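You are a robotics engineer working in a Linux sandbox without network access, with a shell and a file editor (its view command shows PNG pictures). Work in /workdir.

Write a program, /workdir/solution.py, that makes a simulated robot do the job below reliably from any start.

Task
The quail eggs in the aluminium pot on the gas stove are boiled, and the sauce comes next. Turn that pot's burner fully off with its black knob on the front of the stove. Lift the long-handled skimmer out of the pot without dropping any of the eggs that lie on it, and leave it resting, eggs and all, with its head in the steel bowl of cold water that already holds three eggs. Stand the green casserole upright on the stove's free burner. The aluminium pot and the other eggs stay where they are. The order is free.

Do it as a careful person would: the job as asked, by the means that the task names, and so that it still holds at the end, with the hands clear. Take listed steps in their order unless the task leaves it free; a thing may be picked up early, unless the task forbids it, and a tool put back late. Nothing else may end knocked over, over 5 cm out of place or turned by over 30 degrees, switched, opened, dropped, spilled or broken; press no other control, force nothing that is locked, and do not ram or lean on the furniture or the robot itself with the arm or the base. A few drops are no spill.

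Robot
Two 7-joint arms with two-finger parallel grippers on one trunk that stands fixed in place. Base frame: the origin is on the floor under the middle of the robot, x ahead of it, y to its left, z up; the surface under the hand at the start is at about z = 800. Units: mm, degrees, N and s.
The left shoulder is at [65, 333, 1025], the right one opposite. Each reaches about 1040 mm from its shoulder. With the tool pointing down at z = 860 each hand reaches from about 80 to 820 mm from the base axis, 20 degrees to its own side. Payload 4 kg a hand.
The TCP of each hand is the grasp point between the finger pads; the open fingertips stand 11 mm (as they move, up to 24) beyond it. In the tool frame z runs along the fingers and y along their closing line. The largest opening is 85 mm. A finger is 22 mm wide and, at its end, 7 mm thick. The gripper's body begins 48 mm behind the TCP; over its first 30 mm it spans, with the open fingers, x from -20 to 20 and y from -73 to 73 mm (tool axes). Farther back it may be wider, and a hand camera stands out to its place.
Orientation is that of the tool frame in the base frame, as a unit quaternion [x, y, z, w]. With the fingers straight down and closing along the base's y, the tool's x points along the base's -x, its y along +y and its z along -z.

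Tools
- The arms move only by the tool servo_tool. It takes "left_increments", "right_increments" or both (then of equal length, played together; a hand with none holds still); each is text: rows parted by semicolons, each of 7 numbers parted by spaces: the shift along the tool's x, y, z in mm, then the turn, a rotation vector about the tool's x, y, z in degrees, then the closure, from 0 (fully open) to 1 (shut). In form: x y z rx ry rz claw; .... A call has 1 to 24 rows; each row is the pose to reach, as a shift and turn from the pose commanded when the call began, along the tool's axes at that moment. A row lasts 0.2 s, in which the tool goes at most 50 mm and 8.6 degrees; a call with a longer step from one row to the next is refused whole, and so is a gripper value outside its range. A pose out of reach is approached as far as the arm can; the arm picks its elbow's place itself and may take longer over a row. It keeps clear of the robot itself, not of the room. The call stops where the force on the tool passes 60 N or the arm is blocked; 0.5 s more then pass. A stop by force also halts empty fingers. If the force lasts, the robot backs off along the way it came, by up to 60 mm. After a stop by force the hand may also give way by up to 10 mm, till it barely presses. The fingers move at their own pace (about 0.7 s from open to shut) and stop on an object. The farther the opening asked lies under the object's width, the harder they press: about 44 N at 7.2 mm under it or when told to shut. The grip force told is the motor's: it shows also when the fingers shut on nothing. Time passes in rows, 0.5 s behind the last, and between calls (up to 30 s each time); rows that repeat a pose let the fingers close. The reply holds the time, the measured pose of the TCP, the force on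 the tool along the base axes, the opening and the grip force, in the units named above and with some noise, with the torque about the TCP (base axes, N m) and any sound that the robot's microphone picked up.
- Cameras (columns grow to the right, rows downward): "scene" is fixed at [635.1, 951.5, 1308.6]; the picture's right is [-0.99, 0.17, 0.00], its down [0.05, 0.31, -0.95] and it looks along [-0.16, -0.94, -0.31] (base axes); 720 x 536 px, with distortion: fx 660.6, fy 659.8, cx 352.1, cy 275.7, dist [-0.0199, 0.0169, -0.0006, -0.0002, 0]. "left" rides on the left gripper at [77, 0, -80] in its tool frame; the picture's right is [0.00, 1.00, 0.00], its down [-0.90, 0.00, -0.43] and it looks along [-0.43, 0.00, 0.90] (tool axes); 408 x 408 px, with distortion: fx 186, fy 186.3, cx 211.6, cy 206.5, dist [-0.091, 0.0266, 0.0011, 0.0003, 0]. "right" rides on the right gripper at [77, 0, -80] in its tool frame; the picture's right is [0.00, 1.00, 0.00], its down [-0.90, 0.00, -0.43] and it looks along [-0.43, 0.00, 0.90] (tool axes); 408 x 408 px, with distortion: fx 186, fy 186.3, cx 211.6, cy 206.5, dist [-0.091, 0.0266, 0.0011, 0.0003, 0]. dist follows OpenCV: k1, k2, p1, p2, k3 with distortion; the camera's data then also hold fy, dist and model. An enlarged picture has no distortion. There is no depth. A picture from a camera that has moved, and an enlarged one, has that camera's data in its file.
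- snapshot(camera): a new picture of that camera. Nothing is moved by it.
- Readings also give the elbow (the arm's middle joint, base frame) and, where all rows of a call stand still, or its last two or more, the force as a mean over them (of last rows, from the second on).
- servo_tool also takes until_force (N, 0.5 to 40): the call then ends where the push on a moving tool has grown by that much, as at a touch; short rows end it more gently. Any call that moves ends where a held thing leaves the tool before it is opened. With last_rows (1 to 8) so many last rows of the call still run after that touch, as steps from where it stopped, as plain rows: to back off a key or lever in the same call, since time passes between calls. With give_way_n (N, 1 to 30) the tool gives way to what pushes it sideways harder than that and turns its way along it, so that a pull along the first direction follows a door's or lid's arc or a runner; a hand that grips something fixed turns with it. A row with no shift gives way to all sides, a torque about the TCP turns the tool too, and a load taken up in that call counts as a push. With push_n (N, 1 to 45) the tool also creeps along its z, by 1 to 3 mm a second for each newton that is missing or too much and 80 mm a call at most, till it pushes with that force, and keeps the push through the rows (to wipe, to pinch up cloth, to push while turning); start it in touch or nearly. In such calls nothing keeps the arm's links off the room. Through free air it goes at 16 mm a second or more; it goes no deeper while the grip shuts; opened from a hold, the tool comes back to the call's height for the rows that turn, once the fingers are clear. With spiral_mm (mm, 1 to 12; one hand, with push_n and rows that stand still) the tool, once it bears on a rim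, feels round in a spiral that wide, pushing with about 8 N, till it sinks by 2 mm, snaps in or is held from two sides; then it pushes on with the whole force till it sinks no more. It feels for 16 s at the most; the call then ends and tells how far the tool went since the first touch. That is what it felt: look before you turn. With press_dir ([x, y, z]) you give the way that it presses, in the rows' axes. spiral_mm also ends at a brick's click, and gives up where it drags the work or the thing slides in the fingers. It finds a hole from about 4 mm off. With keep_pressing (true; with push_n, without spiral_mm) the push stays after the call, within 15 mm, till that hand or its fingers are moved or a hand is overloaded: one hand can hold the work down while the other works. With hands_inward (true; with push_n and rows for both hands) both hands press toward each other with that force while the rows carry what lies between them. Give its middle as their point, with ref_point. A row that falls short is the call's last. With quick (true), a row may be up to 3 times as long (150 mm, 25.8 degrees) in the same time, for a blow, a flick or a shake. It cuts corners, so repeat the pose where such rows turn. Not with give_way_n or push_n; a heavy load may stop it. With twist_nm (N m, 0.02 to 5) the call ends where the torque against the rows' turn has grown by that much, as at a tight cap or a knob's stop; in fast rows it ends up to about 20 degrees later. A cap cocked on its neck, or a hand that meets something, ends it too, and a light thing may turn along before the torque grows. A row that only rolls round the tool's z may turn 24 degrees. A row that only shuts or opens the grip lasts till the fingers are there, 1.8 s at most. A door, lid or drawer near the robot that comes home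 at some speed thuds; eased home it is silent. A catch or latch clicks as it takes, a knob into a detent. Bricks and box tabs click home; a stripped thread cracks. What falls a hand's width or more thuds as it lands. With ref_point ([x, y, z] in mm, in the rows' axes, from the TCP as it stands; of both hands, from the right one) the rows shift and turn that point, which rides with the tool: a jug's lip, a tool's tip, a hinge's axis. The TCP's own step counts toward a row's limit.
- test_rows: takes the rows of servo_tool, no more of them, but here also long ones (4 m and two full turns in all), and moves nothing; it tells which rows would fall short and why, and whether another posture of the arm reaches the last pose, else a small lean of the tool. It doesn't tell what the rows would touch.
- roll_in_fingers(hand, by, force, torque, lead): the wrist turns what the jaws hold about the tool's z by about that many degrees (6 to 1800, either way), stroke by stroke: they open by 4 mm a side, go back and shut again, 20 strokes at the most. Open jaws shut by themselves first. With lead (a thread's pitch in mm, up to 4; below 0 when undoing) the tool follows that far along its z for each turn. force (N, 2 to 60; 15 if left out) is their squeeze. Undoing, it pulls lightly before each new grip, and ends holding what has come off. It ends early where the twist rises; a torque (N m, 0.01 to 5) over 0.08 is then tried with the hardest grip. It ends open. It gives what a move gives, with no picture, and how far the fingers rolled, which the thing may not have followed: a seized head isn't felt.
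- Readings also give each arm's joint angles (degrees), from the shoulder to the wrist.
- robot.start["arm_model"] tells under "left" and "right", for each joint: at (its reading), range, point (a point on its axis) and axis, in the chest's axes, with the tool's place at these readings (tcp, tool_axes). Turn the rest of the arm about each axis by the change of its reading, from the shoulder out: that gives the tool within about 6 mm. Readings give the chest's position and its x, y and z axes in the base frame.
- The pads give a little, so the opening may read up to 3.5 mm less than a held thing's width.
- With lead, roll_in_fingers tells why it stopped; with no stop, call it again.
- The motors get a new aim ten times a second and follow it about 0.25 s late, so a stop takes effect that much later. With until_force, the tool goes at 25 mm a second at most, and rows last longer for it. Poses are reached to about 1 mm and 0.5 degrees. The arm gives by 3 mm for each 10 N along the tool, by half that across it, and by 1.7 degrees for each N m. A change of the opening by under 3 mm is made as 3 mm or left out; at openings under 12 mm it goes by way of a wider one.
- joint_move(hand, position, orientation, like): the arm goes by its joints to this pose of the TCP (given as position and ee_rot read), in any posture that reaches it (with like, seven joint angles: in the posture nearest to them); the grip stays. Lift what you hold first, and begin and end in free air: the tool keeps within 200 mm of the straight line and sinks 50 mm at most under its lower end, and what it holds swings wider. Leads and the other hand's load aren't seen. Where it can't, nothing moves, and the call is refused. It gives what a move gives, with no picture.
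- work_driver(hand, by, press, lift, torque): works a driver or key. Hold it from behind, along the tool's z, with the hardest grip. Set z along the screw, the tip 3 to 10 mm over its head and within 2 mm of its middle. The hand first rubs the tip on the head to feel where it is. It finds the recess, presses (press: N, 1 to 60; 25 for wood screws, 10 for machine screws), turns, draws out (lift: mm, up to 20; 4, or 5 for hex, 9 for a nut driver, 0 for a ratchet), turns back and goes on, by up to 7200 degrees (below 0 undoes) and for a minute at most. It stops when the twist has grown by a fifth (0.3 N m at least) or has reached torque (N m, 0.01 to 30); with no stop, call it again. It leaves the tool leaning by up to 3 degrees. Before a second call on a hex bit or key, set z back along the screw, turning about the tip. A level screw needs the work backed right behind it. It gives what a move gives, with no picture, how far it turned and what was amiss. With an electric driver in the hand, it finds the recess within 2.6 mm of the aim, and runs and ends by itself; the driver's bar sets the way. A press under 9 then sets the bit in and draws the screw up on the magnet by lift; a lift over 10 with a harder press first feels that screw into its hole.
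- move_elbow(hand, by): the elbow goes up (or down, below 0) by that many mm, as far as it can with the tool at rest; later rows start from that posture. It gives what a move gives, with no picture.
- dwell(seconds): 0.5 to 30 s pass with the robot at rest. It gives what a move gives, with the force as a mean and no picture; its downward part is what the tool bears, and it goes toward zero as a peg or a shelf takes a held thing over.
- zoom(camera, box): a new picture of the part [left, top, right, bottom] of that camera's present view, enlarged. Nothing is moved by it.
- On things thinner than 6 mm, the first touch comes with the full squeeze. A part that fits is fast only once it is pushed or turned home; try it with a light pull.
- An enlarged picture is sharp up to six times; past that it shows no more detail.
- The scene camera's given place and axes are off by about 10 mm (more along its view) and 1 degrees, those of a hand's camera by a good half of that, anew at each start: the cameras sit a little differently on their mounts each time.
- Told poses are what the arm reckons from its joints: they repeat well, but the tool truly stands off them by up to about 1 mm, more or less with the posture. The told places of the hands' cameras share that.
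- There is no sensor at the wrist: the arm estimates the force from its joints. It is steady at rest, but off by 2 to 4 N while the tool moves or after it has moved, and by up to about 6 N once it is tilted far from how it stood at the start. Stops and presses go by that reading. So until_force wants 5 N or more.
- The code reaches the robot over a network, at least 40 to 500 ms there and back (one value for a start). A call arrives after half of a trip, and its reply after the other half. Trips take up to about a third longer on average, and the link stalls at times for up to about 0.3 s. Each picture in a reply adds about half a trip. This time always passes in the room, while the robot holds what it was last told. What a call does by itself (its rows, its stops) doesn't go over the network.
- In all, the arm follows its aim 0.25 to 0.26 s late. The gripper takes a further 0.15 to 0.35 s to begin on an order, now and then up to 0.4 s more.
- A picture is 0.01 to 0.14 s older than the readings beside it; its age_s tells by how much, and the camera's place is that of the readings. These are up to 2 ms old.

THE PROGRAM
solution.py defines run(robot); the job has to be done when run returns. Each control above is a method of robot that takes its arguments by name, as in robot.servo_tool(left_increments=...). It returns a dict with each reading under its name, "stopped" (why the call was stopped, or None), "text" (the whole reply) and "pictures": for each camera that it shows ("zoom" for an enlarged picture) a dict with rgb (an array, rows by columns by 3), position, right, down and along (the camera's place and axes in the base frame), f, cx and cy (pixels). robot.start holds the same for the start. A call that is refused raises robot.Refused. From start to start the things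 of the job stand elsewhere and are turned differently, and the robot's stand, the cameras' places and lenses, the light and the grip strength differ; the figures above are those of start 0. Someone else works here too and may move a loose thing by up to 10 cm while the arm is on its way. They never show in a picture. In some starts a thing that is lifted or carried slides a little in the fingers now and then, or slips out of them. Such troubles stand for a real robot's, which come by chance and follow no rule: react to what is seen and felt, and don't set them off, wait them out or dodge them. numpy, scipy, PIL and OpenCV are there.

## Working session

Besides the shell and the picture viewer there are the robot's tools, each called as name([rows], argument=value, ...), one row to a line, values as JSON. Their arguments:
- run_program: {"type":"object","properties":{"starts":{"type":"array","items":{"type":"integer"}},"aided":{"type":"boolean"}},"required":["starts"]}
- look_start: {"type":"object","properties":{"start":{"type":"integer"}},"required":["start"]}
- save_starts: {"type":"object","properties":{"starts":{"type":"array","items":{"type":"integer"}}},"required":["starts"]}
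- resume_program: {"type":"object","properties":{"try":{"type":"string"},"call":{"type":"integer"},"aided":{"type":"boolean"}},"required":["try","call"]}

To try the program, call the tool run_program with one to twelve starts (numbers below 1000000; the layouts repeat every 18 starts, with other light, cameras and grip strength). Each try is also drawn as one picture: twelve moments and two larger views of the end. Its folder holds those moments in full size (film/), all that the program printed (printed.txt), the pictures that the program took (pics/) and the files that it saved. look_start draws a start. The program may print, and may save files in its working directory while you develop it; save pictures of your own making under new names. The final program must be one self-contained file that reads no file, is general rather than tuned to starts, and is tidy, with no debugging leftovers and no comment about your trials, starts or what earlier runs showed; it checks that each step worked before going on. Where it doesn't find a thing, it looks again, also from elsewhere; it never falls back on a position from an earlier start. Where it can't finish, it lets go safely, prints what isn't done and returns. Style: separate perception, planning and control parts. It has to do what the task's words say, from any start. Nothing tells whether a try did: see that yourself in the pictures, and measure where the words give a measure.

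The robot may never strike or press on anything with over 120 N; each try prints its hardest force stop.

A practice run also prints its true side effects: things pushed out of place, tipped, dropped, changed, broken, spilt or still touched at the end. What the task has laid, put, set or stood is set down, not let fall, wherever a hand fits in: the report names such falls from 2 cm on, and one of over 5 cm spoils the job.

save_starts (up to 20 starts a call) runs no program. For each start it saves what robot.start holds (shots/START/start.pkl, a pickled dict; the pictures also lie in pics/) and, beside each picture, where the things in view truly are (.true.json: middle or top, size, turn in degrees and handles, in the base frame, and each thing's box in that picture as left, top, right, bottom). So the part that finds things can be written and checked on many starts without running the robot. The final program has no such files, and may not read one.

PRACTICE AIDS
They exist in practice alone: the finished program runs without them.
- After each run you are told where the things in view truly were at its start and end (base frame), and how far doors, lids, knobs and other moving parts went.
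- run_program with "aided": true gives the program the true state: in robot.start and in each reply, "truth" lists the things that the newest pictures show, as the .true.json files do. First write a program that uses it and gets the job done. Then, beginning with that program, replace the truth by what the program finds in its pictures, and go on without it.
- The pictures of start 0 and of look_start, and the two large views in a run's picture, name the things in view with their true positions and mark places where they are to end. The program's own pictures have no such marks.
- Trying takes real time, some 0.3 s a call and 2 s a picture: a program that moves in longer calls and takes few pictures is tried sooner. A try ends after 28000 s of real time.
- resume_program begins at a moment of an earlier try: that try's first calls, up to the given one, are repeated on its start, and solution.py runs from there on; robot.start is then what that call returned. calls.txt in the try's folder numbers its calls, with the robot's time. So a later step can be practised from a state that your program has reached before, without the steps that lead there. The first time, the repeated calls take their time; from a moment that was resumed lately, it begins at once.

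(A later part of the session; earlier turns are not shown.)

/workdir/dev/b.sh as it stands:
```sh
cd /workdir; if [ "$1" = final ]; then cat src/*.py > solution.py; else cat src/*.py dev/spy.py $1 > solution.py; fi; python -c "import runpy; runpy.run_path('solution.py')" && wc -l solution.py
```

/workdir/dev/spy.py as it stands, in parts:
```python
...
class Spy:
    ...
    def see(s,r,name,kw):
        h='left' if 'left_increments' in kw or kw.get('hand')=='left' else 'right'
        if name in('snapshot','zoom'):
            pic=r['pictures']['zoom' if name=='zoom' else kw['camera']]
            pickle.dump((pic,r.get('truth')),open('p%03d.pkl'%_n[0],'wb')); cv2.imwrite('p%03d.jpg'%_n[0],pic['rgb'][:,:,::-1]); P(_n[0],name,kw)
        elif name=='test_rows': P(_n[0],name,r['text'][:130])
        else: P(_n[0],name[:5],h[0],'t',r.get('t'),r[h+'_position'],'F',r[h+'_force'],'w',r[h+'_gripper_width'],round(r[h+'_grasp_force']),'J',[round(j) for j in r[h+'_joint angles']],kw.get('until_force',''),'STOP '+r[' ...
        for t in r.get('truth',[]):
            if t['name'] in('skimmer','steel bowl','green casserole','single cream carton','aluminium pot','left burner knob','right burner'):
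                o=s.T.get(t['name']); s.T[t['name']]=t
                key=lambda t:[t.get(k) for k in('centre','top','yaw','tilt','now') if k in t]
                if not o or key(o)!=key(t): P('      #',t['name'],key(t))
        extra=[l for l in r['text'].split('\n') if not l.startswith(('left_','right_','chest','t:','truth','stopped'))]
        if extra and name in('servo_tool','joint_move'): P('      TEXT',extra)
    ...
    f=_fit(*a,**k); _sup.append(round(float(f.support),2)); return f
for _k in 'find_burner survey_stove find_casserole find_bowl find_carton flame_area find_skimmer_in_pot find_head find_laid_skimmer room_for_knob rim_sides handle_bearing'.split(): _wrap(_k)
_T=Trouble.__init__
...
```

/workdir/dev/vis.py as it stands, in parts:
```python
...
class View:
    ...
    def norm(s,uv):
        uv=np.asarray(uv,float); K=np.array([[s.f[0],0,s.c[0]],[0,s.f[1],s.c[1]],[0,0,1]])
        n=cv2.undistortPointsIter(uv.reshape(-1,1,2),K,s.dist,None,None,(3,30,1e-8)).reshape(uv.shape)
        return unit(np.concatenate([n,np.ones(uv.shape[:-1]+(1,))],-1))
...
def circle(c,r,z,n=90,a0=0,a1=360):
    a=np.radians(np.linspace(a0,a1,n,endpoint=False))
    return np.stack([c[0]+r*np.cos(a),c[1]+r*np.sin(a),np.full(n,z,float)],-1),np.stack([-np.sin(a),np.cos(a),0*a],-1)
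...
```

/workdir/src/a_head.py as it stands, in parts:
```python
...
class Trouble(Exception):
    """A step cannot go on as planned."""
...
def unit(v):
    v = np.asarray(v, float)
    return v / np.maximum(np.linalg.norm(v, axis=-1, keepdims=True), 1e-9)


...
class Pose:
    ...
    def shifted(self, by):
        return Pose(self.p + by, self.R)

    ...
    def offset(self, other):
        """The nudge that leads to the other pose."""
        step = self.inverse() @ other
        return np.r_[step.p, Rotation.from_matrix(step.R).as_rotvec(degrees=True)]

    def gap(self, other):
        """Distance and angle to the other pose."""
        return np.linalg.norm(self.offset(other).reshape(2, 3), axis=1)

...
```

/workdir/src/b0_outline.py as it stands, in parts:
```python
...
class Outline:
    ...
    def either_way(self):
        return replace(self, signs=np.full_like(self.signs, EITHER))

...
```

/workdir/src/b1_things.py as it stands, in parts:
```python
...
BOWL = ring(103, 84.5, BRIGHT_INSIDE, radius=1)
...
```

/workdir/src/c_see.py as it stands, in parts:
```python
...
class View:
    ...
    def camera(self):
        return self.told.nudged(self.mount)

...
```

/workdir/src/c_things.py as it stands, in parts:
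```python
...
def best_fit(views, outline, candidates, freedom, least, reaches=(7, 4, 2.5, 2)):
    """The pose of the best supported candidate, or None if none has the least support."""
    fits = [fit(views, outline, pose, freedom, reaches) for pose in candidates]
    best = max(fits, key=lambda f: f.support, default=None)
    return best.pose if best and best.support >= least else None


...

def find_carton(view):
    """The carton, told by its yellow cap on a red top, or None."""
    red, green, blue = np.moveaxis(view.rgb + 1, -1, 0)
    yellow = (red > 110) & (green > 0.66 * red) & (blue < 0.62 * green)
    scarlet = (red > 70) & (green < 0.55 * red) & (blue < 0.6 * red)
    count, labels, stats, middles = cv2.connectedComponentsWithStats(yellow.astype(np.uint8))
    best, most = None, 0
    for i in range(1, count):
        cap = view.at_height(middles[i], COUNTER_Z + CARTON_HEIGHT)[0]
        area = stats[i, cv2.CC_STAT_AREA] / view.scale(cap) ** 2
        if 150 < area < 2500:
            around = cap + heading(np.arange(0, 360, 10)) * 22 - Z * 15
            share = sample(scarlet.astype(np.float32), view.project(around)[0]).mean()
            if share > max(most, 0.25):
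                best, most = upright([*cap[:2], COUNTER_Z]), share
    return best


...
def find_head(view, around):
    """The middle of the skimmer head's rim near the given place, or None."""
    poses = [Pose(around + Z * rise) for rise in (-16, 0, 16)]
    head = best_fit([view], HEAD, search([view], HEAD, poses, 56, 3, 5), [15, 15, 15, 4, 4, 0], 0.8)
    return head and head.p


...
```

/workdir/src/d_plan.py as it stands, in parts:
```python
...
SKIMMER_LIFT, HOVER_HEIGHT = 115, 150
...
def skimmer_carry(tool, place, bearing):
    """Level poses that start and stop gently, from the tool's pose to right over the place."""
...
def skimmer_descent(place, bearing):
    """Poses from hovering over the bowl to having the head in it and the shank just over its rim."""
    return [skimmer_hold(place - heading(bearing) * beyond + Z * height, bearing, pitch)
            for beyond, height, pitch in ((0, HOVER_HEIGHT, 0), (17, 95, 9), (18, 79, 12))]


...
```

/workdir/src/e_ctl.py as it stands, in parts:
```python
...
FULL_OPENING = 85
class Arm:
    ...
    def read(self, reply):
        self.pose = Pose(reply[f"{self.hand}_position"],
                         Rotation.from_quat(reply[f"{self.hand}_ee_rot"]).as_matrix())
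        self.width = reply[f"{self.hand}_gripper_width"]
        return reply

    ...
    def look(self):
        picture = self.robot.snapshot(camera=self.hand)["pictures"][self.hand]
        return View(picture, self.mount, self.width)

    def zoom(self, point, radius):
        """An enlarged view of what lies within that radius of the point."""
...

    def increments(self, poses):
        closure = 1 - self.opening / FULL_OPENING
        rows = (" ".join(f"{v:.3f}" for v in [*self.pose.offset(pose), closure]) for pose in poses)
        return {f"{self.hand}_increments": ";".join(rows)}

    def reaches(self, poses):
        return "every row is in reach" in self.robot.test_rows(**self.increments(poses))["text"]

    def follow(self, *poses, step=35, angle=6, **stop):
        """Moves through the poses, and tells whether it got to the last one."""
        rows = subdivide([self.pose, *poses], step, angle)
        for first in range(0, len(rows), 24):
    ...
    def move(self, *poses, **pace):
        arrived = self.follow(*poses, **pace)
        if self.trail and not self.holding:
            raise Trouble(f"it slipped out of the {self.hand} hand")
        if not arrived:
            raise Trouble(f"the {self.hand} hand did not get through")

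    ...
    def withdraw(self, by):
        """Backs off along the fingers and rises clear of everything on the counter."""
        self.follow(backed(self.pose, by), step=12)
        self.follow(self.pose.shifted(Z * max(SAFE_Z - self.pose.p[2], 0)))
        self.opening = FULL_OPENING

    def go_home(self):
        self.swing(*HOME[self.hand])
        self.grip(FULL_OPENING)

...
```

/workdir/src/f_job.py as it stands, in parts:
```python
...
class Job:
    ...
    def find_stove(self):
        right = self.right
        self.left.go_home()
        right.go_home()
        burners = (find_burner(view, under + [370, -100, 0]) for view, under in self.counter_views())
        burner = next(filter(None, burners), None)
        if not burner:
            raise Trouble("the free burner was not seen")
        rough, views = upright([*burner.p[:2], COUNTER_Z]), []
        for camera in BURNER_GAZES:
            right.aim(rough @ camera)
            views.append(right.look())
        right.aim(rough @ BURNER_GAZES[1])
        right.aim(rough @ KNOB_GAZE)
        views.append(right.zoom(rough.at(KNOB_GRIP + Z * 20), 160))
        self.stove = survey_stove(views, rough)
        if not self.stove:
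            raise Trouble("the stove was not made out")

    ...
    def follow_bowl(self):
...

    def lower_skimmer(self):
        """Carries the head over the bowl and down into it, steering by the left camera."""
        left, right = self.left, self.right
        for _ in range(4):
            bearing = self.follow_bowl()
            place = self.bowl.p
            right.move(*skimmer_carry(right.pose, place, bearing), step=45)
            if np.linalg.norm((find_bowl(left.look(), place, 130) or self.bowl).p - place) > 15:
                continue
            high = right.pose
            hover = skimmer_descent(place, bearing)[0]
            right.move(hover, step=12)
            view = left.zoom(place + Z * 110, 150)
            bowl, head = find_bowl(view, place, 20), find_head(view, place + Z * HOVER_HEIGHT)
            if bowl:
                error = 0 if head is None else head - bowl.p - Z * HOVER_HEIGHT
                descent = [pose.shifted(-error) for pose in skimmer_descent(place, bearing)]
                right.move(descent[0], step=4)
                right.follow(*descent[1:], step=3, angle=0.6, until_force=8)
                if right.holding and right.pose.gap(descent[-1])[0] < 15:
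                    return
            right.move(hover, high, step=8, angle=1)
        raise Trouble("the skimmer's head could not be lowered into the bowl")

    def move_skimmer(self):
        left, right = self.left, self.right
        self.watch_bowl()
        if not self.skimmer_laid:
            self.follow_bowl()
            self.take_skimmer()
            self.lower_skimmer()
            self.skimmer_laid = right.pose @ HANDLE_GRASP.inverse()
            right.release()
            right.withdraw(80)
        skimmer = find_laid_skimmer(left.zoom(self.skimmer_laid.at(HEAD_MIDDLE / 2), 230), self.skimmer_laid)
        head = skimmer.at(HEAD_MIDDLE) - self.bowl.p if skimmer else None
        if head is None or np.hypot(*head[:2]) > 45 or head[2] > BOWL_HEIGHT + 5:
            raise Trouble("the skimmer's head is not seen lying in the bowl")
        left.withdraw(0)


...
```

```bash
cd /workdir; grep -v "test_rows" runs/014_start11/dbg.txt | cut -c1-190 | head -120; grep test_rows runs/014_start11/dbg.txt | head -24 | cut -c1-170
```

```text
0 start r t 0.0 [368.3, -77.0, 1141.1] F [0.0, 0.0, 0.0] w 85.3 0 J [39, 12, 0, 76, 0, 92, 141]  
      # left burner knob [[539.0, 250.0, 851.0], 100.0]
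      # skimmer [[735.0, 163.0, 1042.0], -121.0, 3]
      # steel bowl [[418.0, 305.0, 843.0], -7.0, 0]
      # green casserole [[316.0, -153.0, 865.0], 102.0, 0]
      # right burner [[765.0, -118.0, 928.0], -90.0]
      # single cream carton [[510.0, -350.0, 866.0], -100.0, 0]
1 joint l t 4.1 [420.3, 480.0, 1180.1] F [-0.8, -0.5, -0.2] w 85.3 0 J [-22, 11, 1, 70, 0, 100, 153]  
2 servo l t 5.3 [420.2, 480.1, 1180.2] F [-0.8, -0.6, -0.4] w 85.3 0 J [-22, 11, 1, 70, 0, 100, 153]  
      TEXT ["left joints allow a turn about the tool's z of: [20.0, -340.0]"]
3 joint r t 7.3 [420.1, -59.7, 1179.6] F [-0.5, 1.3, 1.9] w 85.3 0 J [33, 20, -6, 57, 2, 103, 142]  
4 servo r t 8.5 [419.8, -59.8, 1179.9] F [-0.6, 1.3, 2.0] w 85.3 0 J [33, 20, -6, 57, 2, 103, 142]  
      TEXT ["right joints allow a turn about the tool's z of: [350.0, -40.0]"]
5 servo r t 9.7 [419.8, -59.7, 1179.8] F [-0.6, 1.4, 2.0] w 85.3 0 J [33, 20, -6, 57, 2, 103, 142]  
      TEXT ["right joints allow a turn about the tool's z of: [350.0, -40.0]"]
6 snapshot {'camera': 'right'}
   > find_burner P([765.3, -120.5, 793.5] y0 t0) [0.91, 0.27, 0.25] 0.7s
7 servo r t 13.1 [566.9, -122.0, 1134.4] F [0.0, 1.6, 0.4] w 85.3 0 J [25, 18, -4, 72, 12, 71, 150]  
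      # aluminium pot [[765.0, 250.0, 984.0], -90.0, 0]
      TEXT ["right joints allow a turn about the tool's z of: [360.0, -30.0]"]
8 snapshot {'camera': 'right'}
9 servo r t 18.0 [651.3, -187.3, 1163.2] F [1.1, 2.6, 0.6] w 85.3 0 J [8, 29, 8, 52, -23, 83, 90]  
      TEXT ["right joints allow a turn about the tool's z of: [280.0, -90.0]"]
10 snapshot {'camera': 'right'}
11 servo r t 22.9 [696.8, -131.8, 1090.9] F [0.6, 0.5, 1.2] w 85.3 0 J [44, 28, 37, 76, -15, 46, -10]  
      TEXT ["right joints allow a turn about the tool's z of: [190.0, -220.0]"]
12 snapshot {'camera': 'right'}
13 servo r t 27.8 [651.1, -187.4, 1162.4] F [-0.3, -0.3, 1.9] w 85.3 0 J [8, 29, 8, 52, -23, 84, 91]  
      TEXT ["right joints allow a turn about the tool's z of: [280.0, -90.0]"]
14 servo r t 30.8 [449.9, -9.4, 1063.3] F [2.4, 2.3, 1.3] w 85.3 0 J [-3, 21, -12, 128, -101, 59, 149]  
      TEXT ["right joints allow a turn about the tool's z of: [320.0, -20.0]"]
15 zoom {'camera': 'right', 'box': [143, 137, 279, 273]}
   > survey_stove P([765.2, -117.2, 799.3] y-0 t0) [0.98, 0.92, 0.92] 0.3s
16 servo r t 33.1 [449.6, -4.1, 1061.7] F [1.5, 2.9, 1.5] w 85.3 0 J [-2, 21, -12, 128, -102, 59, 150]  
      TEXT ["right joints allow a turn about the tool's z of: [330.0, -20.0]"]
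17 servo l t 35.9 [526.5, 256.3, 1055.7] F [0.0, -0.7, -0.8] w 36.4 0 J [-2, 24, -16, 76, 6, 82, 166]  
      TEXT ["left joints allow a turn about the tool's z of: [10.0, -360.0]"]
18 snapshot {'camera': 'right'}
   > find_bowl P([420.1, 307.3, 799.7] y0 t0) [0.87, 0.87, 0.87] 0.7s
   > room_for_knob [-17.7, 3.0, 0.0] [] 0.0s
19 servo l t 41.5 [367.4, 316.0, 935.0] F [-0.9, -1.1, 0.9] w 0.0 31 J [4, 22, 0, 104, 2, 73, 94]  
      TEXT ["left joints allow a turn about the tool's z of: [150.0, -340.0]"]
20 servo l t 44.5 [351.4, 318.8, 888.3] F [-0.4, -0.1, -0.2] w 0.0 30 J [3, 25, -1, 111, 2, 63, 94] 10 
      TEXT ["left joints allow a turn about the tool's z of: [160.0, -340.0]"]
21 servo l t 48.7 [324.4, 323.1, 890.0] F [4.9, -0.4, 3.4] w 0.0 31 J [3, 22, -1, 116, 3, 62, 94] 25 
      # steel bowl [[405.0, 309.0, 843.0], -7.0, 0]
      TEXT ["left joints allow a turn about the tool's z of: [160.0, -340.0]"]
22 servo l t 50.0 [327.1, 323.4, 887.1] F [-0.4, -0.2, -0.2] w 0.0 30 J [3, 23, -1, 116, 3, 62, 94]  
      TEXT ["left joints allow a turn about the tool's z of: [160.0, -340.0]"]
23 servo l t 52.8 [367.6, 316.7, 999.8] F [-1.5, -0.9, -0.6] w 0.0 30 J [3, 18, -2, 98, 2, 84, 94]  
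      TEXT ["left joints allow a turn about the tool's z of: [90.0, -340.0]"]
24 servo l t 56.6 [526.4, 256.6, 1055.8] F [-0.3, -0.1, -0.3] w 36.0 0 J [-3, 24, -18, 75, 7, 82, 166]  
      TEXT ["left joints allow a turn about the tool's z of: [10.0, -360.0]"]
25 snapshot {'camera': 'right'}
   > find_bowl P([406.8, 310.7, 800.0] y-0 t0) [0.96, 0.96, 0.93] 0.7s
   > room_for_knob None [] 0.0s
26 servo l t 60.4 [527.2, 256.4, 919.8] F [0.2, -0.4, -0.2] w 36.0 0 J [-2, 30, -16, 92, 9, 59, 164]  
      TEXT ["left joints allow a turn about the tool's z of: [60.0, -360.0]"]
27 servo l t 64.5 [526.6, 257.9, 856.6] F [0.4, 0.6, 0.8] w 36.0 0 J [-1, 35, -15, 97, 11, 50, 161] 14 
      # left burner knob [[539.0, 250.0, 851.0], 13.3]
      TEXT ["left joints allow a turn about the tool's z of: [60.0, -360.0]"]
28 servo l t 66.3 [527.3, 250.4, 856.5] F [0.8, -0.7, -0.1] w 22.1 0 J [0, 36, -15, 96, 11, 50, 160]  
      # left burner knob [[539.0, 250.0, 851.0], 4.4]
      TEXT ["left joints allow a turn about the tool's z of: [60.0, -360.0]"]
29 servo l t 68.4 [527.3, 249.3, 855.9] F [1.7, -4.1, 0.0] w 10.9 23 J [0, 36, -15, 96, 11, 50, 161]  
      # left burner knob [[539.0, 250.0, 851.0], 0.5]
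      TEXT ["left joints allow a turn about the tool's z of: [60.0, -360.0]"]
30 servo l t 70.0 [527.2, 249.1, 855.9] F [2.5, -6.7, -0.7] w 11.2 23 J [1, 35, -15, 96, 12, 50, 160]  
      # left burner knob [[539.0, 250.0, 851.0], -0.0]
      TEXT ["left joints allow a turn about the tool's z of: [60.0, -360.0]"]
31 servo l t 71.2 [527.2, 249.2, 855.9] F [3.7, -10.2, -0.6] w 10.9 22 J [0, 35, -15, 97, 12, 49, 160]  
      TEXT ["left joints allow a turn about the tool's z of: [60.0, -360.0]"]
32 servo l t 73.2 [527.2, 249.1, 855.9] F [0.5, -1.2, -0.8] w 29.6 0 J [0, 35, -15, 97, 12, 49, 160]  
      # skimmer [[735.0, 164.0, 1042.0], -121.0, 3]
      TEXT ["left joints allow a turn about the tool's z of: [60.0, -360.0]"]
33 servo l t 75.6 [525.4, 252.5, 937.5] F [0.5, 0.1, -0.4] w 29.6 0 J [-1, 29, -17, 90, 11, 62, 161]  
      TEXT ["left joints allow a turn about the tool's z of: [60.0, -360.0]"]
34 servo l t 77.9 [525.9, 252.3, 1179.9] F [0.7, 1.3, -0.6] w 29.6 0 J [2, 25, -17, 51, 9, 105, 165]  
      TEXT ["left joints allow a turn about the tool's z of: [10.0, -360.0]"]
35 joint l t 80.3 [420.0, 480.0, 1179.7] F [-1.5, 0.4, -0.6] w 29.6 0 J [-25, 11, -3, 70, 1, 100, 152]  
36 servo l t 82.3 [419.9, 480.0, 1179.7] F [-1.1, 0.1, -0.6] w 85.3 0 J [-25, 11, -3, 69, 1, 100, 152]  
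      TEXT ["left joints allow a turn about the tool's z of: [20.0, -340.0]"]
37 snapshot {'camera': 'right'}
   > flame_area 0.0 [] 0.0s
38 servo r t 84.2 [449.5, -4.1, 1062.1] F [1.5, 3.2, 0.4] w 85.3 0 J [-2, 21, -12, 128, -102, 59, 150]  
      TEXT ["right joints allow a turn about the tool's z of: [330.0, -20.0]"]
39 servo r t 86.1 [449.8, -4.1, 1180.0] F [2.2, 1.4, -0.5] w 85.3 0 J [-4, 7, -12, 117, -88, 60, 120]  
      TEXT ["right joints allow a turn about the tool's z of: [290.0, -50.0]"]
40 joint r t 91.8 [420.3, -60.2, 1180.1] F [-0.4, 1.3, 1.1] w 85.3 0 J [32, 20, -8, 57, 3, 103, 141]  
41 servo r t 93.0 [420.3, -60.2, 1180.0] F [-0.4, 1.2, 1.1] w 85.3 0 J [32, 20, -8, 57, 3, 103, 141]  
      TEXT ["right joints allow a turn about the tool's z of: [350.0, -40.0]"]
42 servo r t 94.2 [420.3, -60.2, 1180.0] F [-0.1, 1.3, 0.7] w 85.3 0 J [32, 20, -8, 57, 3, 103, 141]  
      TEXT ["right joints allow a turn about the tool's z of: [350.0, -40.0]"]
43 snapshot {'camera': 'right'}
   > find_casserole P([316.0, -151.1, 799.9] y102 t0) [0.98, 0.98, 0.48] 5.5s
   > find_bowl P([408.0, 310.3, 798.3] y-0 t0) [0.96, 0.91, 0.91] 1.0s
   > find_carton P([506.6, -344.7, 800.0] y0 t0) [] 0.0s
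   > rim_sides [10, 15, 5, 20, 0, 25] [] 0.0s
!! TROUBLE no side of the casserole can be reached
76 servo l t 118.0 [419.9, 480.0, 1179.7] F [-0.1, 0.4, -1.0] w 85.3 0 J [-25, 11, -3, 69, 1, 100, 152]  
      TEXT ["left joints allow a turn about the tool's z of: [20.0, -340.0]"]
77 servo l t 119.2 [419.9, 480.0, 1179.7] F [-0.2, 0.5, -1.1] w 85.3 0 J [-25, 11, -3, 69, 1, 100, 152]  
      TEXT ["left joints allow a turn about the tool's z of: [20.0, -340.0]"]
78 joint l t 120.4 [419.9, 480.0, 1179.7] F [-0.2, 0.4, -0.9] w 85.3 0 J [-25, 11, -3, 69, 1, 100, 152]  
79 servo l t 121.6 [419.9, 480.0, 1179.7] F [-0.2, 0.6, -0.9] w 85.3 0 J [-25, 11, -3, 69, 1, 100, 152]  
      TEXT ["left joints allow a turn about the tool's z of: [20.0, -340.0]"]
80 servo r t 123.2 [420.3, -60.2, 1180.0] F [-0.2, 1.3, 0.6] w 50.3 0 J [32, 20, -8, 57, 3, 103, 141]  
      TEXT ["right joints allow a turn about the tool's z of: [350.0, -40.0]"]
81 servo r t 124.3 [420.3, -60.2, 1180.0] F [-0.1, 1.4, 0.5] w 50.3 0 J [32, 20, -8, 57, 3, 103, 141]  
      TEXT ["right joints allow a turn about the tool's z of: [350.0, -40.0]"]
82 joint r t 125.6 [420.3, -60.2, 1180.1] F [0.2, 1.2, 0.3] w 50.3 0 J [32, 20, -8, 57, 3, 103, 141]  
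83 servo r t 127.4 [420.3, -60.2, 1180.0] F [0.2, 1.2, 0.3] w 85.3 0 J [32, 20, -8, 57, 3, 103, 141]  
      TEXT ["right joints allow a turn about the tool's z of: [350.0, -40.0]"]
84 servo r t 128.6 [420.3, -60.2, 1180.0] F [0.4, 1.2, 0.4] w 85.3 0 J [32, 20, -8, 57, 3, 103, 141]  
      TEXT ["right joints allow a turn about the tool's z of: [350.0, -40.0]"]
85 servo r t 129.8 [420.3, -60.2, 1180.0] F [0.3, 1.1, 0.4] w 85.3 0 J [32, 20, -8, 57, 3, 103, 141]  
      TEXT ["right joints allow a turn about the tool's z of: [350.0, -40.0]"]
86 joint r t 131.0 [420.3, -60.2, 1180.0] F [0.2, 1.2, 0.4] w 85.3 0 J [32, 20, -8, 57, 3, 103, 141]  
87 servo r t 132.2 [420.3, -60.2, 1180.0] F [0.2, 1.1, 0.2] w 85.3 0 J [32, 20, -8, 57, 3, 103, 141]  
      TEXT ["right joints allow a turn about the tool's z of: [350.0, -40.0]"]
44 test_rows right hand would fall short: row 13, 14, 15, 16, 17, 18, 19, 20 (row 13: joint 6, 7 at its end (1 is at the shoulder); short by 8.
45 test_rows right hand would fall short: row 13, 14, 15, 16, 17, 18, 19, 20 (row 13: joint 6, 7 at its end (1 is at the shoulder); short by 8.
46 test_rows right hand would fall short: row 12, 13, 14, 15, 16, 17, 18, 19 (row 12: joint 6, 7 at its end (1 is at the shoulder); short by 8.
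47 test_rows right hand would fall short: row 13, 14, 15, 16, 17, 18, 19, 20 (row 13: joint 6, 7 at its end (1 is at the shoulder); short by 8.
48 test_rows right hand would fall short: row 12, 13, 14, 15, 16, 17, 18, 19 (row 12: joint 6, 7 at its end (1 is at the shoulder); short by 8.
49 test_rows right hand would fall short: row 14, 15, 16, 17, 18, 19, 20, 21 (row 14: joint 6, 7 at its end (1 is at the shoulder); short by 8.
50 test_rows right hand would fall short: row 12, 13, 14, 15, 16, 17, 18, 19 (row 12: joint 6, 7 at its end (1 is at the shoulder); short by 8.
51 test_rows right hand would fall short: row 14, 15, 16, 17, 18, 19, 20, 21 (row 14: joint 6, 7 at its end (1 is at the shoulder); short by 8.
52 test_rows right hand would fall short: row 11, 12, 13, 14, 15, 16, 17, 18 (row 11: joint 6, 7 at its end (1 is at the shoulder); short by 8.
53 test_rows right hand would fall short: row 14, 15, 16, 17, 18, 19, 20, 21 (row 14: joint 6, 7 at its end (1 is at the shoulder); short by 8.
54 test_rows right hand would fall short: row 11, 12, 13, 14, 15, 16, 17, 18 (row 11: joint 6, 7 at its end (1 is at the shoulder); short by 8.
55 test_rows right hand would fall short: row 14, 15, 16, 17, 18, 19, 20, 21 (row 14: joint 6, 7 at its end (1 is at the shoulder); short by 8.
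56 test_rows right hand would fall short: row 11, 12, 13, 14, 15, 16, 17, 18 (row 11: joint 6, 7 at its end (1 is at the shoulder); short by 8.
57 test_rows right hand would fall short: row 15, 16, 17, 18, 19, 20, 21, 22 (row 15: joint 6, 7 at its end (1 is at the shoulder); short by 8.
58 test_rows right hand would fall short: row 11, 12, 13, 14, 15, 16, 17, 18 (row 11: joint 6, 7 at its end (1 is at the shoulder); short by 8.
59 test_rows right hand would fall short: row 15, 16, 17, 18, 19, 20, 21, 22 (row 15: joint 6, 7 at its end (1 is at the shoulder); short by 8.
60 test_rows right hand would fall short: row 10, 11, 12, 13, 14, 15, 16, 17 (row 10: joint 6, 7 at its end (1 is at the shoulder); short by 8.
61 test_rows right hand would fall short: row 15, 16, 17, 18, 19, 20, 21, 22 (row 15: joint 6, 7 at its end (1 is at the shoulder); short by 8.
62 test_rows right hand would fall short: row 7, 8, 9 (row 7: joint 6, 7 at its end (1 is at the shoulder); short by 165.0 mm and 4.0 degrees; 
63 test_rows right hand would fall short: row 7, 8, 9 (row 7: joint 6, 7 at its end (1 is at the shoulder); short by 176.0 mm and 3.0 degrees; 
64 test_rows right hand would fall short: row 7, 8, 9 (row 7: joint 6, 7 at its end (1 is at the shoulder); short by 186.0 mm and 0.0 degrees; 
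65 test_rows right hand would fall short: row 3, 7, 8, 9 (row 3: joint 4 at its end (1 is at the shoulder); short by 31.0 mm and 0.0 degrees; a
66 test_rows right hand would fall short: row 3, 4, 7, 8, 9 (row 3: joint 4, 7 at its end (1 is at the shoulder); short by 48.0 mm and 0.0 degr
67 test_rows right hand would fall short: row 3, 4, 7, 8, 9 (row 3: joint 4 at its end (1 is at the shoulder); short by 69.0 mm and 0.0 degrees
```

```bash
cd /workdir; for s in 011_start11 010_start6 010_start7; do grep "^right at" runs/$s/dbg.txt | sed -n 7,17p | sed 's/F \[.*w /w /' | cut -c1-150; echo; done; grep -A200 "^17[0-9] " runs/014_start11/dbg.txt | grep -v "TEXT\|test_rows" | tail -75 | cut -c1-170
```

```text
right at [ 499.3 -110.  1065.8] err 4.2 3.8 w 85.3 0.0 J [17.2, 46.0, -14.6, 39.7, 0.2, 117.6, 71.5]
right at [ 448.7 -124.   959.2] err 1.2 0.2 w 50.3 0.3 J [16.4, 42.0, -15.1, 68.3, 2.3, 95.6, 71.9]
right at [ 419.8 -131.2  895.9] err 0.3 0.2 w 50.3 0.1 J [15.9, 42.4, -15.4, 80.7, 2.7, 83.0, 71.5]
right at [ 420.4 -130.4  945.8] err 0.9 1.4 w 6.8 37.7 J [15.8, 40.1, -15.9, 75.5, 1.7, 91.6, 70.8]
right at [ 420.  -131.1 1021.2] err 0.4 0.5 w 6.8 37.9 J [15.8, 35.9, -16.7, 68.2, 1.3, 102.3, 70.4]
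right at [ 419.2 -130.2 1021.2] err 0.9 0.2 w 6.8 38.0 J [15.9, 35.5, -16.8, 68.8, 1.3, 101.6, 70.3]
right at [ 639.2 -178.1 1074.4] err 0.5 0.5 w 6.1 37.5 J [1.9, 24.7, -26.5, 78.4, 25.5, 56.9, -123.4]
right at [ 659.6 -117.3 1063.3] err 1.2 0.3 w 6.1 37.7 J [11.0, 30.8, -24.0, 70.1, 28.3, 60.8, -129.2]
right at [ 658.1 -118.4 1020.2] err 1.6 0.2 w 6.1 37.2 J [11.3, 31.7, -22.4, 76.6, 29.7, 53.5, -132.1]
right at [ 605.5 -118.  1126. ] err 1.6 0.2 w 50.0 0.1 J [10.9, 22.6, -25.9, 71.5, 25.5, 67.0, -128.9]
right at [ 576.2 -158.3 1186.2] err 0.8 0.0 w 50.0 0.0 J [6.0, 16.2, -26.2, 69.1, 20.4, 73.8, -121.8]



177 servo r t 208.3 [420.0, -59.8, 1180.2] F [0.5, 0.3, 0.7] w 85.3 0 J [32, 20, -8, 57, 3, 103, 141]  
178 joint r t 209.6 [420.0, -59.8, 1180.2] F [0.4, 0.5, 0.6] w 85.3 0 J [32, 20, -8, 57, 3, 103, 141]  
179 servo r t 210.8 [420.0, -59.8, 1180.2] F [0.4, 0.4, 0.7] w 85.3 0 J [32, 20, -8, 57, 3, 103, 141]  
180 servo r t 211.9 [420.0, -59.8, 1180.2] F [0.5, 0.3, 0.6] w 85.3 0 J [32, 20, -8, 57, 3, 103, 141]  
181 snapshot {'camera': 'right'}
   > find_casserole P([315.9, -151.1, 800.0] y102 t0) [0.98, 0.98, 0.47] 5.1s
   > find_bowl P([406.7, 307.5, 800.9] y-0 t0) [0.98, 0.98, 0.96] 0.8s
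   > find_carton P([506.7, -344.6, 800.0] y0 t0) [] 0.0s
   > rim_sides [10, 15, 5, 20, 0, 25] [] 0.0s
!! TROUBLE no side of the casserole can be reached
214 servo l t 235.2 [419.9, 480.0, 1179.7] F [0.2, 0.7, -0.8] w 85.3 0 J [-25, 11, -3, 69, 1, 100, 152]  
215 servo l t 236.3 [419.9, 480.0, 1179.7] F [0.1, 0.6, -0.8] w 85.3 0 J [-25, 11, -3, 69, 1, 100, 152]  
216 joint l t 237.5 [419.9, 480.0, 1179.7] F [0.2, 0.6, -0.8] w 85.3 0 J [-25, 11, -3, 69, 1, 100, 152]  
217 servo l t 238.7 [419.9, 480.0, 1179.7] F [0.2, 0.7, -0.7] w 85.3 0 J [-25, 11, -3, 69, 1, 100, 152]  
218 servo r t 240.3 [420.0, -59.8, 1180.2] F [0.4, 0.3, 0.6] w 50.3 0 J [32, 20, -8, 57, 3, 103, 141]  
219 servo r t 241.5 [420.0, -59.8, 1180.2] F [0.5, 0.4, 0.5] w 50.3 0 J [32, 20, -8, 57, 3, 103, 141]  
220 joint r t 242.7 [420.0, -59.8, 1180.2] F [0.6, 0.4, 0.7] w 50.3 0 J [31, 20, -10, 57, 4, 103, 140]  
221 servo r t 244.5 [420.0, -59.8, 1180.1] F [0.7, 0.5, 0.8] w 85.3 0 J [31, 20, -10, 57, 4, 103, 140]  
222 servo l t 248.4 [406.2, 549.3, 1125.9] F [-2.2, 1.5, 0.6] w 85.3 0 J [-78, 60, -69, 55, -9, 116, 101]  
223 snapshot {'camera': 'left'}
   > find_bowl P([408.9, 316.7, 812.5] y0 t1) [1.0, 1.0, 1.0] 0.6s
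224 servo l t 251.1 [408.0, 556.4, 1134.6] F [-1.5, 1.3, 0.5] w 85.3 0 J [-78, 66, -84, 51, 1, 118, 91]  
225 snapshot {'camera': 'left'}
   > find_bowl P([408.9, 319.0, 813.8] y0 t0) [1.0, 1.0, 0.75] 0.3s
   > handle_bearing -75.9 [] 0.0s
226 servo r t 256.5 [651.3, -183.8, 1161.7] F [0.5, 0.0, -0.1] w 85.3 0 J [7, 29, 4, 52, -21, 82, 89]  
227 servo r t 260.9 [638.7, 57.3, 1261.6] F [1.5, 0.7, 0.8] w 85.3 0 J [49, 34, 30, 32, -8, 80, -35]  
228 zoom {'camera': 'right', 'box': [107, 115, 297, 305]}
229 servo r t 263.7 [673.4, -16.6, 1243.1] F [2.2, 2.1, 2.3] w 85.3 0 J [27, 27, 17, 50, -32, 68, -20]  
230 zoom {'camera': 'right', 'box': [114, 118, 300, 304]}
   > find_skimmer_in_pot P([662.9, 43.1, 1104.6] y-120 t3) [0.93, 0.92, 0.67] 1.0s
231 servo r t 267.9 [610.9, -43.4, 1148.8] F [1.9, 3.0, 0.5] w 45.2 0 J [8, 18, 3, 100, -83, 49, 18]  
232 move_ r t 269.1 [611.4, -43.5, 1148.4] F [2.2, 2.8, 0.8] w 45.2 0 J [8, 18, 3, 100, -83, 49, 17]  
233 zoom {'camera': 'right', 'box': [132, 110, 286, 264]}
   > find_skimmer_in_pot P([662.8, 52.8, 1099.4] y-113 t3) [0.88, 0.85, 0.82] 1.0s
234 servo r t 272.8 [635.4, -3.3, 1128.6] F [1.6, 1.8, 0.6] w 45.2 0 J [11, 23, 1, 96, -86, 44, 19]  
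235 servo r t 276.2 [662.8, 42.8, 1105.1] F [0.4, 1.3, 0.4] w 45.2 0 J [16, 29, 1, 92, -90, 40, 21] 10 
236 servo r t 278.0 [662.8, 42.3, 1105.1] F [0.3, 1.4, 0.2] w 20.1 0 J [16, 29, 1, 92, -90, 40, 21]  
237 servo r t 280.3 [662.9, 42.0, 1106.1] F [1.1, 2.9, 0.8] w 10.9 38 J [17, 29, 1, 91, -88, 40, 18]  
      # skimmer [[736.0, 165.0, 1047.0], -121.0, 1]
238 servo r t 283.5 [662.7, 42.8, 1123.1] F [1.7, 1.2, -0.6] w 10.9 38 J [16, 28, 1, 90, -87, 41, 17]  
      # skimmer [[736.0, 167.0, 1068.0], -120.0, 1]
239 servo r t 287.1 [663.3, 44.0, 1219.3] F [2.5, 2.4, -2.0] w 10.9 38 J [19, 24, 6, 78, -70, 45, -7]  
      # skimmer [[736.0, 168.0, 1163.0], -121.0, 0]
240 snapshot {'camera': 'left'}
   > find_bowl P([409.1, 319.0, 813.9] y0 t0) [1.0, 1.0, 1.0] 0.3s
   > handle_bearing -75.9 [] 0.0s
241 servo r t 293.9 [471.9, 69.0, 1221.4] F [2.1, 0.9, -1.2] w 10.9 38 J [13, 26, -2, 74, -66, 85, 9]  
      # skimmer [[437.0, 209.0, 1165.0], -76.0, 0]
242 snapshot {'camera': 'left'}
      # skimmer [[437.0, 208.0, 1165.0], -76.0, 0]
   > find_bowl P([409.2, 319.0, 813.9] y0 t0) [1.0, 1.0, 1.0] 0.4s
243 servo r t 298.6 [471.5, 69.2, 1067.7] F [0.2, 1.0, -1.4] w 10.9 38 J [12, 34, -4, 90, -68, 75, 31]  
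      # skimmer [[437.0, 208.0, 1010.0], -76.0, 0]
244 zoom {'camera': 'left', 'box': [145, 133, 277, 265]}
      # skimmer [[436.0, 209.0, 1011.0], -76.0, 0]
   > find_bowl P([408.0, 316.5, 809.1] y-0 t0) [0.75, 0.75, 0.39] 0.2s
   > find_head [412.3, 324.8, 970.5] [0.9, 0.9, 0.71] 0.3s
245 servo r t 301.6 [467.2, 61.4, 1056.9] F [1.2, 2.0, -0.8] w 10.9 38 J [11, 35, -4, 92, -69, 74, 34]  
      # skimmer [[433.0, 201.0, 1000.0], -76.0, 0]
246 servo r t 307.4 [467.4, 64.1, 986.1] F [2.2, 1.5, -1.7] w 10.9 38 J [9, 45, -5, 97, -75, 74, 49] 8 
      # skimmer [[431.0, 209.0, 945.0], -76.0, 6]
247 servo r t 312.4 [467.4, 63.6, 929.9] F [0.7, 0.6, -2.6] w 10.9 38 J [7, 55, -8, 97, -78, 76, 60] 8 
      # skimmer [[430.0, 211.0, 903.0], -76.0, 12]
248 servo r t 314.1 [467.2, 63.7, 930.4] F [1.3, 1.5, -0.1] w 20.4 0 J [7, 55, -8, 97, -78, 76, 60]  
      # skimmer [[429.0, 213.0, 896.0], -76.0, 8]
249 servo r t 315.7 [467.2, 63.6, 930.1] F [1.1, 1.6, -0.3] w 35.4 0 J [7, 55, -8, 97, -78, 76, 60]  
      # skimmer [[429.0, 214.0, 896.0], -78.0, 9]
250 servo r t 317.3 [467.2, 63.7, 930.1] F [1.2, 1.7, -0.3] w 50.3 0 J [7, 55, -8, 97, -78, 76, 60]  
251 servo r t 319.8 [486.4, -12.7, 946.6] F [1.5, 0.7, 1.5] w 50.3 0 J [-1, 53, -5, 95, -71, 83, 58]  
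252 servo r t 322.9 [486.5, -12.5, 1178.8] F [1.0, 1.5, 1.7] w 50.3 0 J [-1, 32, -6, 85, -72, 92, 28]  
253 zoom {'camera': 'left', 'box': [120, 88, 284, 252]}
   > find_laid_skimmer P([469.6, 66.1, 927.8] y-77 t9) [0.73, 0.53, 0.47] 0.3s
254 servo l t 325.2 [408.1, 556.3, 1134.6] F [-1.5, 3.4, -0.4] w 85.3 0 J [-78, 66, -84, 51, 0, 118, 91]  
255 servo l t 326.4 [408.3, 558.0, 1139.5] F [-0.9, 1.9, 0.7] w 85.3 0 J [-78, 66, -84, 51, 0, 118, 90]  grep: runs/010_start6/dbg.txt: No such file or directory
grep: runs/010_start7/dbg.txt: No such file or directory
```

```bash
cd /workdir; python - <<'E'
s=open('src/e_ctl.py').read()
old=s[s.index("    def increments(self, poses):"):s.index("    def reaches")]
new='''    def increments(self, poses):
        """The poses as rows from the present pose; their turn runs on past half a circle."""
        rows, turned = [], np.zeros(3)
        for pose in poses:
            shift, short_way = self.pose.offset(pose).reshape(2, 3)
            ways = np.array([short_way, short_way - 360 * unit(short_way)])
            turned = ways[np.linalg.norm(ways - turned, axis=1).argmin()]
            rows.append(" ".join(f"{v:.3f}" for v in [*shift, *turned, 1 - self.opening / FULL_OPENING]))
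        return {f"{self.hand}_increments": ";".join(rows)}

'''
s=s.replace(old,new)
open('src/e_ctl.py','w').write(s)
s=open('src/c_things.py').read()
s=s.replace('''def find_carton(view):''','''def confirm_bowl(view, bowl):
    """The bowl if it still stands where it was seen; part of its rim may be hidden."""
    return best_fit([view], BOWL.either_way(), [bowl], [6, 6, 6, 0.7, 0.7, 0], 0.55)


def find_carton(view):''')
open('src/c_things.py','w').write(s)
s=open('src/f_job.py').read()
old=s[s.index("    def lower_skimmer"):s.index("    def move_skimmer")]
new='''    def lower_skimmer(self):
        """Carries the head over the bowl and down into it, steering by the left camera."""
        left, right = self.left, self.right
        for _ in range(4):
            bearing = self.follow_bowl()
            place = np.array([*self.bowl.p[:2], self.stove.p[2]])
            right.move(*skimmer_carry(right.pose, place, bearing), step=45)
            if not confirm_bowl(left.look(), self.bowl):
                continue
            high = right.pose
            descent = skimmer_descent(place, bearing)
            right.move(descent[0], step=12)
            view = left.zoom(place + Z * 110, 150)
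            bowl, head = confirm_bowl(view, self.bowl), find_head(view, self.bowl.p + Z * HOVER_HEIGHT)
            if bowl:
                error = 0 if head is None else head - bowl.p - Z * HOVER_HEIGHT
                descent = [pose.shifted(-error) for pose in descent]
                right.move(descent[0], step=4)
                right.follow(*descent[1:], step=3, angle=0.6, until_force=8)
                if right.holding and right.pose.gap(descent[-1])[0] < 15:
                    return
            right.move(descent[0], high, step=8, angle=1)
        raise Trouble("the skimmer's head could not be lowered into the bowl")

'''
s=s.replace(old,new).replace("        left.withdraw(0)\n","        left.go_home()\n")
open('src/f_job.py','w').write(s)
s=open('dev/spy.py').read()
s=s.replace("'truth','stopped'))]","'truth','stopped','left joints','right joints'))]").replace("find_bowl find_carton","find_bowl confirm_bowl find_carton")
open('dev/spy.py','w').write(s)
E
sh dev/b.sh
```

```text
1086 solution.py
```

run_program(starts=[3,16,5], aided=true)

```text
start 3: the program ran to its end; ended at 189 s after 88 calls; force stops 0; side effects: none; picture: runs/015_start3/film.png
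truly, at the start (base frame, mm): left burner knob middle [539.0, 250.0, 851.0], turned to 100.0 degrees (shut 0.0, open 160.0); skimmer middle [735.0, 163.0, 1042.0], turned -121.0 degrees; steel bowl middle [374.0, 371.0, 843.0], turned 180.0 degrees; green casserole middle [339.0, -126.0, 865.0], turned -83.0 degrees; right burner top [765.0, -118.0, 928.0], turned -90.0 degrees; right burner knob middle [539.0, -118.0, 851.0], turned to 0.0 degrees (shut 0.0, open 160.0); lid middle [510.0, -350.0, 931.0], turned -100.0 degrees; single cream carton middle [510.0, -350.0, 866.0], turned -100.0 degrees; quail egg middle [758.0, 272.0, 981.0], turned 59.0 degrees; aluminium pot middle [765.0, 250.0, 984.0], turned -90.0 degrees
truly, at the end (base frame, mm): left burner knob middle [539.0, 250.0, 851.0], turned to 0.0 degrees (shut 0.0, open 160.0); skimmer middle [381.0, 282.0, 892.0], turned -89.0 degrees; steel bowl middle [374.0, 371.0, 843.0], turned 180.0 degrees; green casserole middle [767.0, -124.0, 993.0], turned 90.0 degrees; quail egg middle [408.0, 419.0, 850.0], turned -2.0 degrees; quail egg middle [380.0, 429.0, 848.0], turned 69.0 degrees; quail egg middle [353.0, 422.0, 851.0], turned 84.0 degrees; quail egg middle [411.0, 394.0, 846.0], turned 155.0 degrees; quail egg middle [379.0, 399.0, 843.0], turned -15.0 degrees; quail egg middle [346.0, 391.0, 848.0], turned 91.0 degrees; quail egg middle [397.0, 367.0, 847.0], turned -123.0 degrees; quail egg middle [369.0, 374.0, 843.0], turned 139.0 degrees; right burner knob middle [539.0, -118.0, 851.0], turned to 0.0 degrees (shut 0.0, open 160.0)
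truly, parts that move: left burner knob turns from 0 (shut) to 160 (open) degrees: 100 at the start, -0 to 100 on the way, 0 at the end; right burner knob turns from 0 (shut) to 160 (open) degrees: 0 at the start, 0 to 0 on the way, 0 at the end; top counter unit drawer slides from 0 (shut) to 475 (open) mm: 0 at the start, 0 to 0 on the way, 0 at the end; second counter unit drawer slides from 0 (shut) to 475 (open) mm: 0 at the start, 0 to 0 on the way, 0 at the end
Done: turning the burner off.
Done: standing the casserole on the free burner.
Done: laying the skimmer in the bowl.

start 16: the program ran to its end; ended at 177 s after 88 calls; force stops 0; side effects: none; picture: runs/015_start16/film.png
truly, at the start (base frame, mm): left burner knob middle [539.0, 200.0, 851.0], turned to 100.0 degrees (shut 0.0, open 160.0); skimmer middle [735.0, 113.0, 1042.0], turned -121.0 degrees; steel bowl middle [315.0, 22.0, 843.0], turned 55.0 degrees; green casserole middle [299.0, -312.0, 865.0], turned 92.0 degrees; right burner top [765.0, -168.0, 928.0], turned -90.0 degrees; lid middle [510.0, -400.0, 931.0], turned -100.0 degrees; right burner knob middle [539.0, -168.0, 851.0], turned to 0.0 degrees (shut 0.0, open 160.0)
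truly, at the end (base frame, mm): left burner knob middle [539.0, 200.0, 851.0], turned to 0.0 degrees (shut 0.0, open 160.0); skimmer middle [321.0, -78.0, 896.0], turned -88.0 degrees; steel bowl middle [315.0, 22.0, 843.0], turned 55.0 degrees; green casserole middle [765.0, -172.0, 993.0], turned -90.0 degrees; lid middle [510.0, -400.0, 931.0], turned -100.0 degrees; single cream carton middle [510.0, -400.0, 866.0], turned -100.0 degrees; right burner knob middle [539.0, -168.0, 851.0], turned to 0.0 degrees (shut 0.0, open 160.0)
truly, parts that move: left burner knob turns from 0 (shut) to 160 (open) degrees: 100 at the start, -0 to 100 on the way, 0 at the end; right burner knob turns from 0 (shut) to 160 (open) degrees: 0 at the start, 0 to 0 on the way, 0 at the end
Done: turning the burner off.
Done: standing the casserole on the free burner.
Done: laying the skimmer in the bowl.

start 5: the program ran to its end; ended at 187 s after 87 calls; force stops 0; side effects: none; picture: runs/015_start5/film.png
truly, at the start (base frame, mm): left burner knob middle [589.0, 200.0, 851.0], turned to 100.0 degrees (shut 0.0, open 160.0); skimmer middle [785.0, 113.0, 1042.0], turned -121.0 degrees; steel bowl middle [408.0, 340.0, 843.0], turned -115.0 degrees; green casserole middle [372.0, -154.0, 865.0], turned -80.0 degrees; right burner top [815.0, -168.0, 928.0], turned -90.0 degrees; right burner knob middle [589.0, -168.0, 851.0], turned to 0.0 degrees (shut 0.0, open 160.0); lid middle [560.0, -400.0, 931.0], turned -100.0 degrees
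truly, at the end (base frame, mm): left burner knob middle [589.0, 200.0, 851.0], turned to 0.0 degrees (shut 0.0, open 160.0); skimmer middle [402.0, 244.0, 896.0], turned -87.0 degrees; steel bowl middle [408.0, 340.0, 843.0], turned -115.0 degrees; green casserole middle [817.0, -170.0, 993.0], turned 90.0 degrees; quail egg middle [429.0, 387.0, 858.0], turned -2.0 degrees; quail egg middle [401.0, 391.0, 851.0], turned 84.0 degrees; quail egg middle [375.0, 383.0, 851.0], turned 69.0 degrees; quail egg middle [432.0, 362.0, 852.0], turned 140.0 degrees; quail egg middle [397.0, 361.0, 846.0], turned -24.0 degrees; quail egg middle [421.0, 333.0, 850.0], turned -112.0 degrees; quail egg middle [369.0, 352.0, 847.0], turned 84.0 degrees; quail egg middle [393.0, 335.0, 845.0], turned 142.0 degrees; right burner knob middle [589.0, -168.0, 851.0], turned to 0.0 degrees (shut 0.0, open 160.0)
truly, parts that move: left burner knob turns from 0 (shut) to 160 (open) degrees: 100 at the start, -0 to 100 on the way, 0 at the end; right burner knob turns from 0 (shut) to 160 (open) degrees: 0 at the start, 0 to 0 on the way, 0 at the end
Done: turning the burner off.
Done: standing the casserole on the free burner.
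Done: laying the skimmer in the bowl.
```

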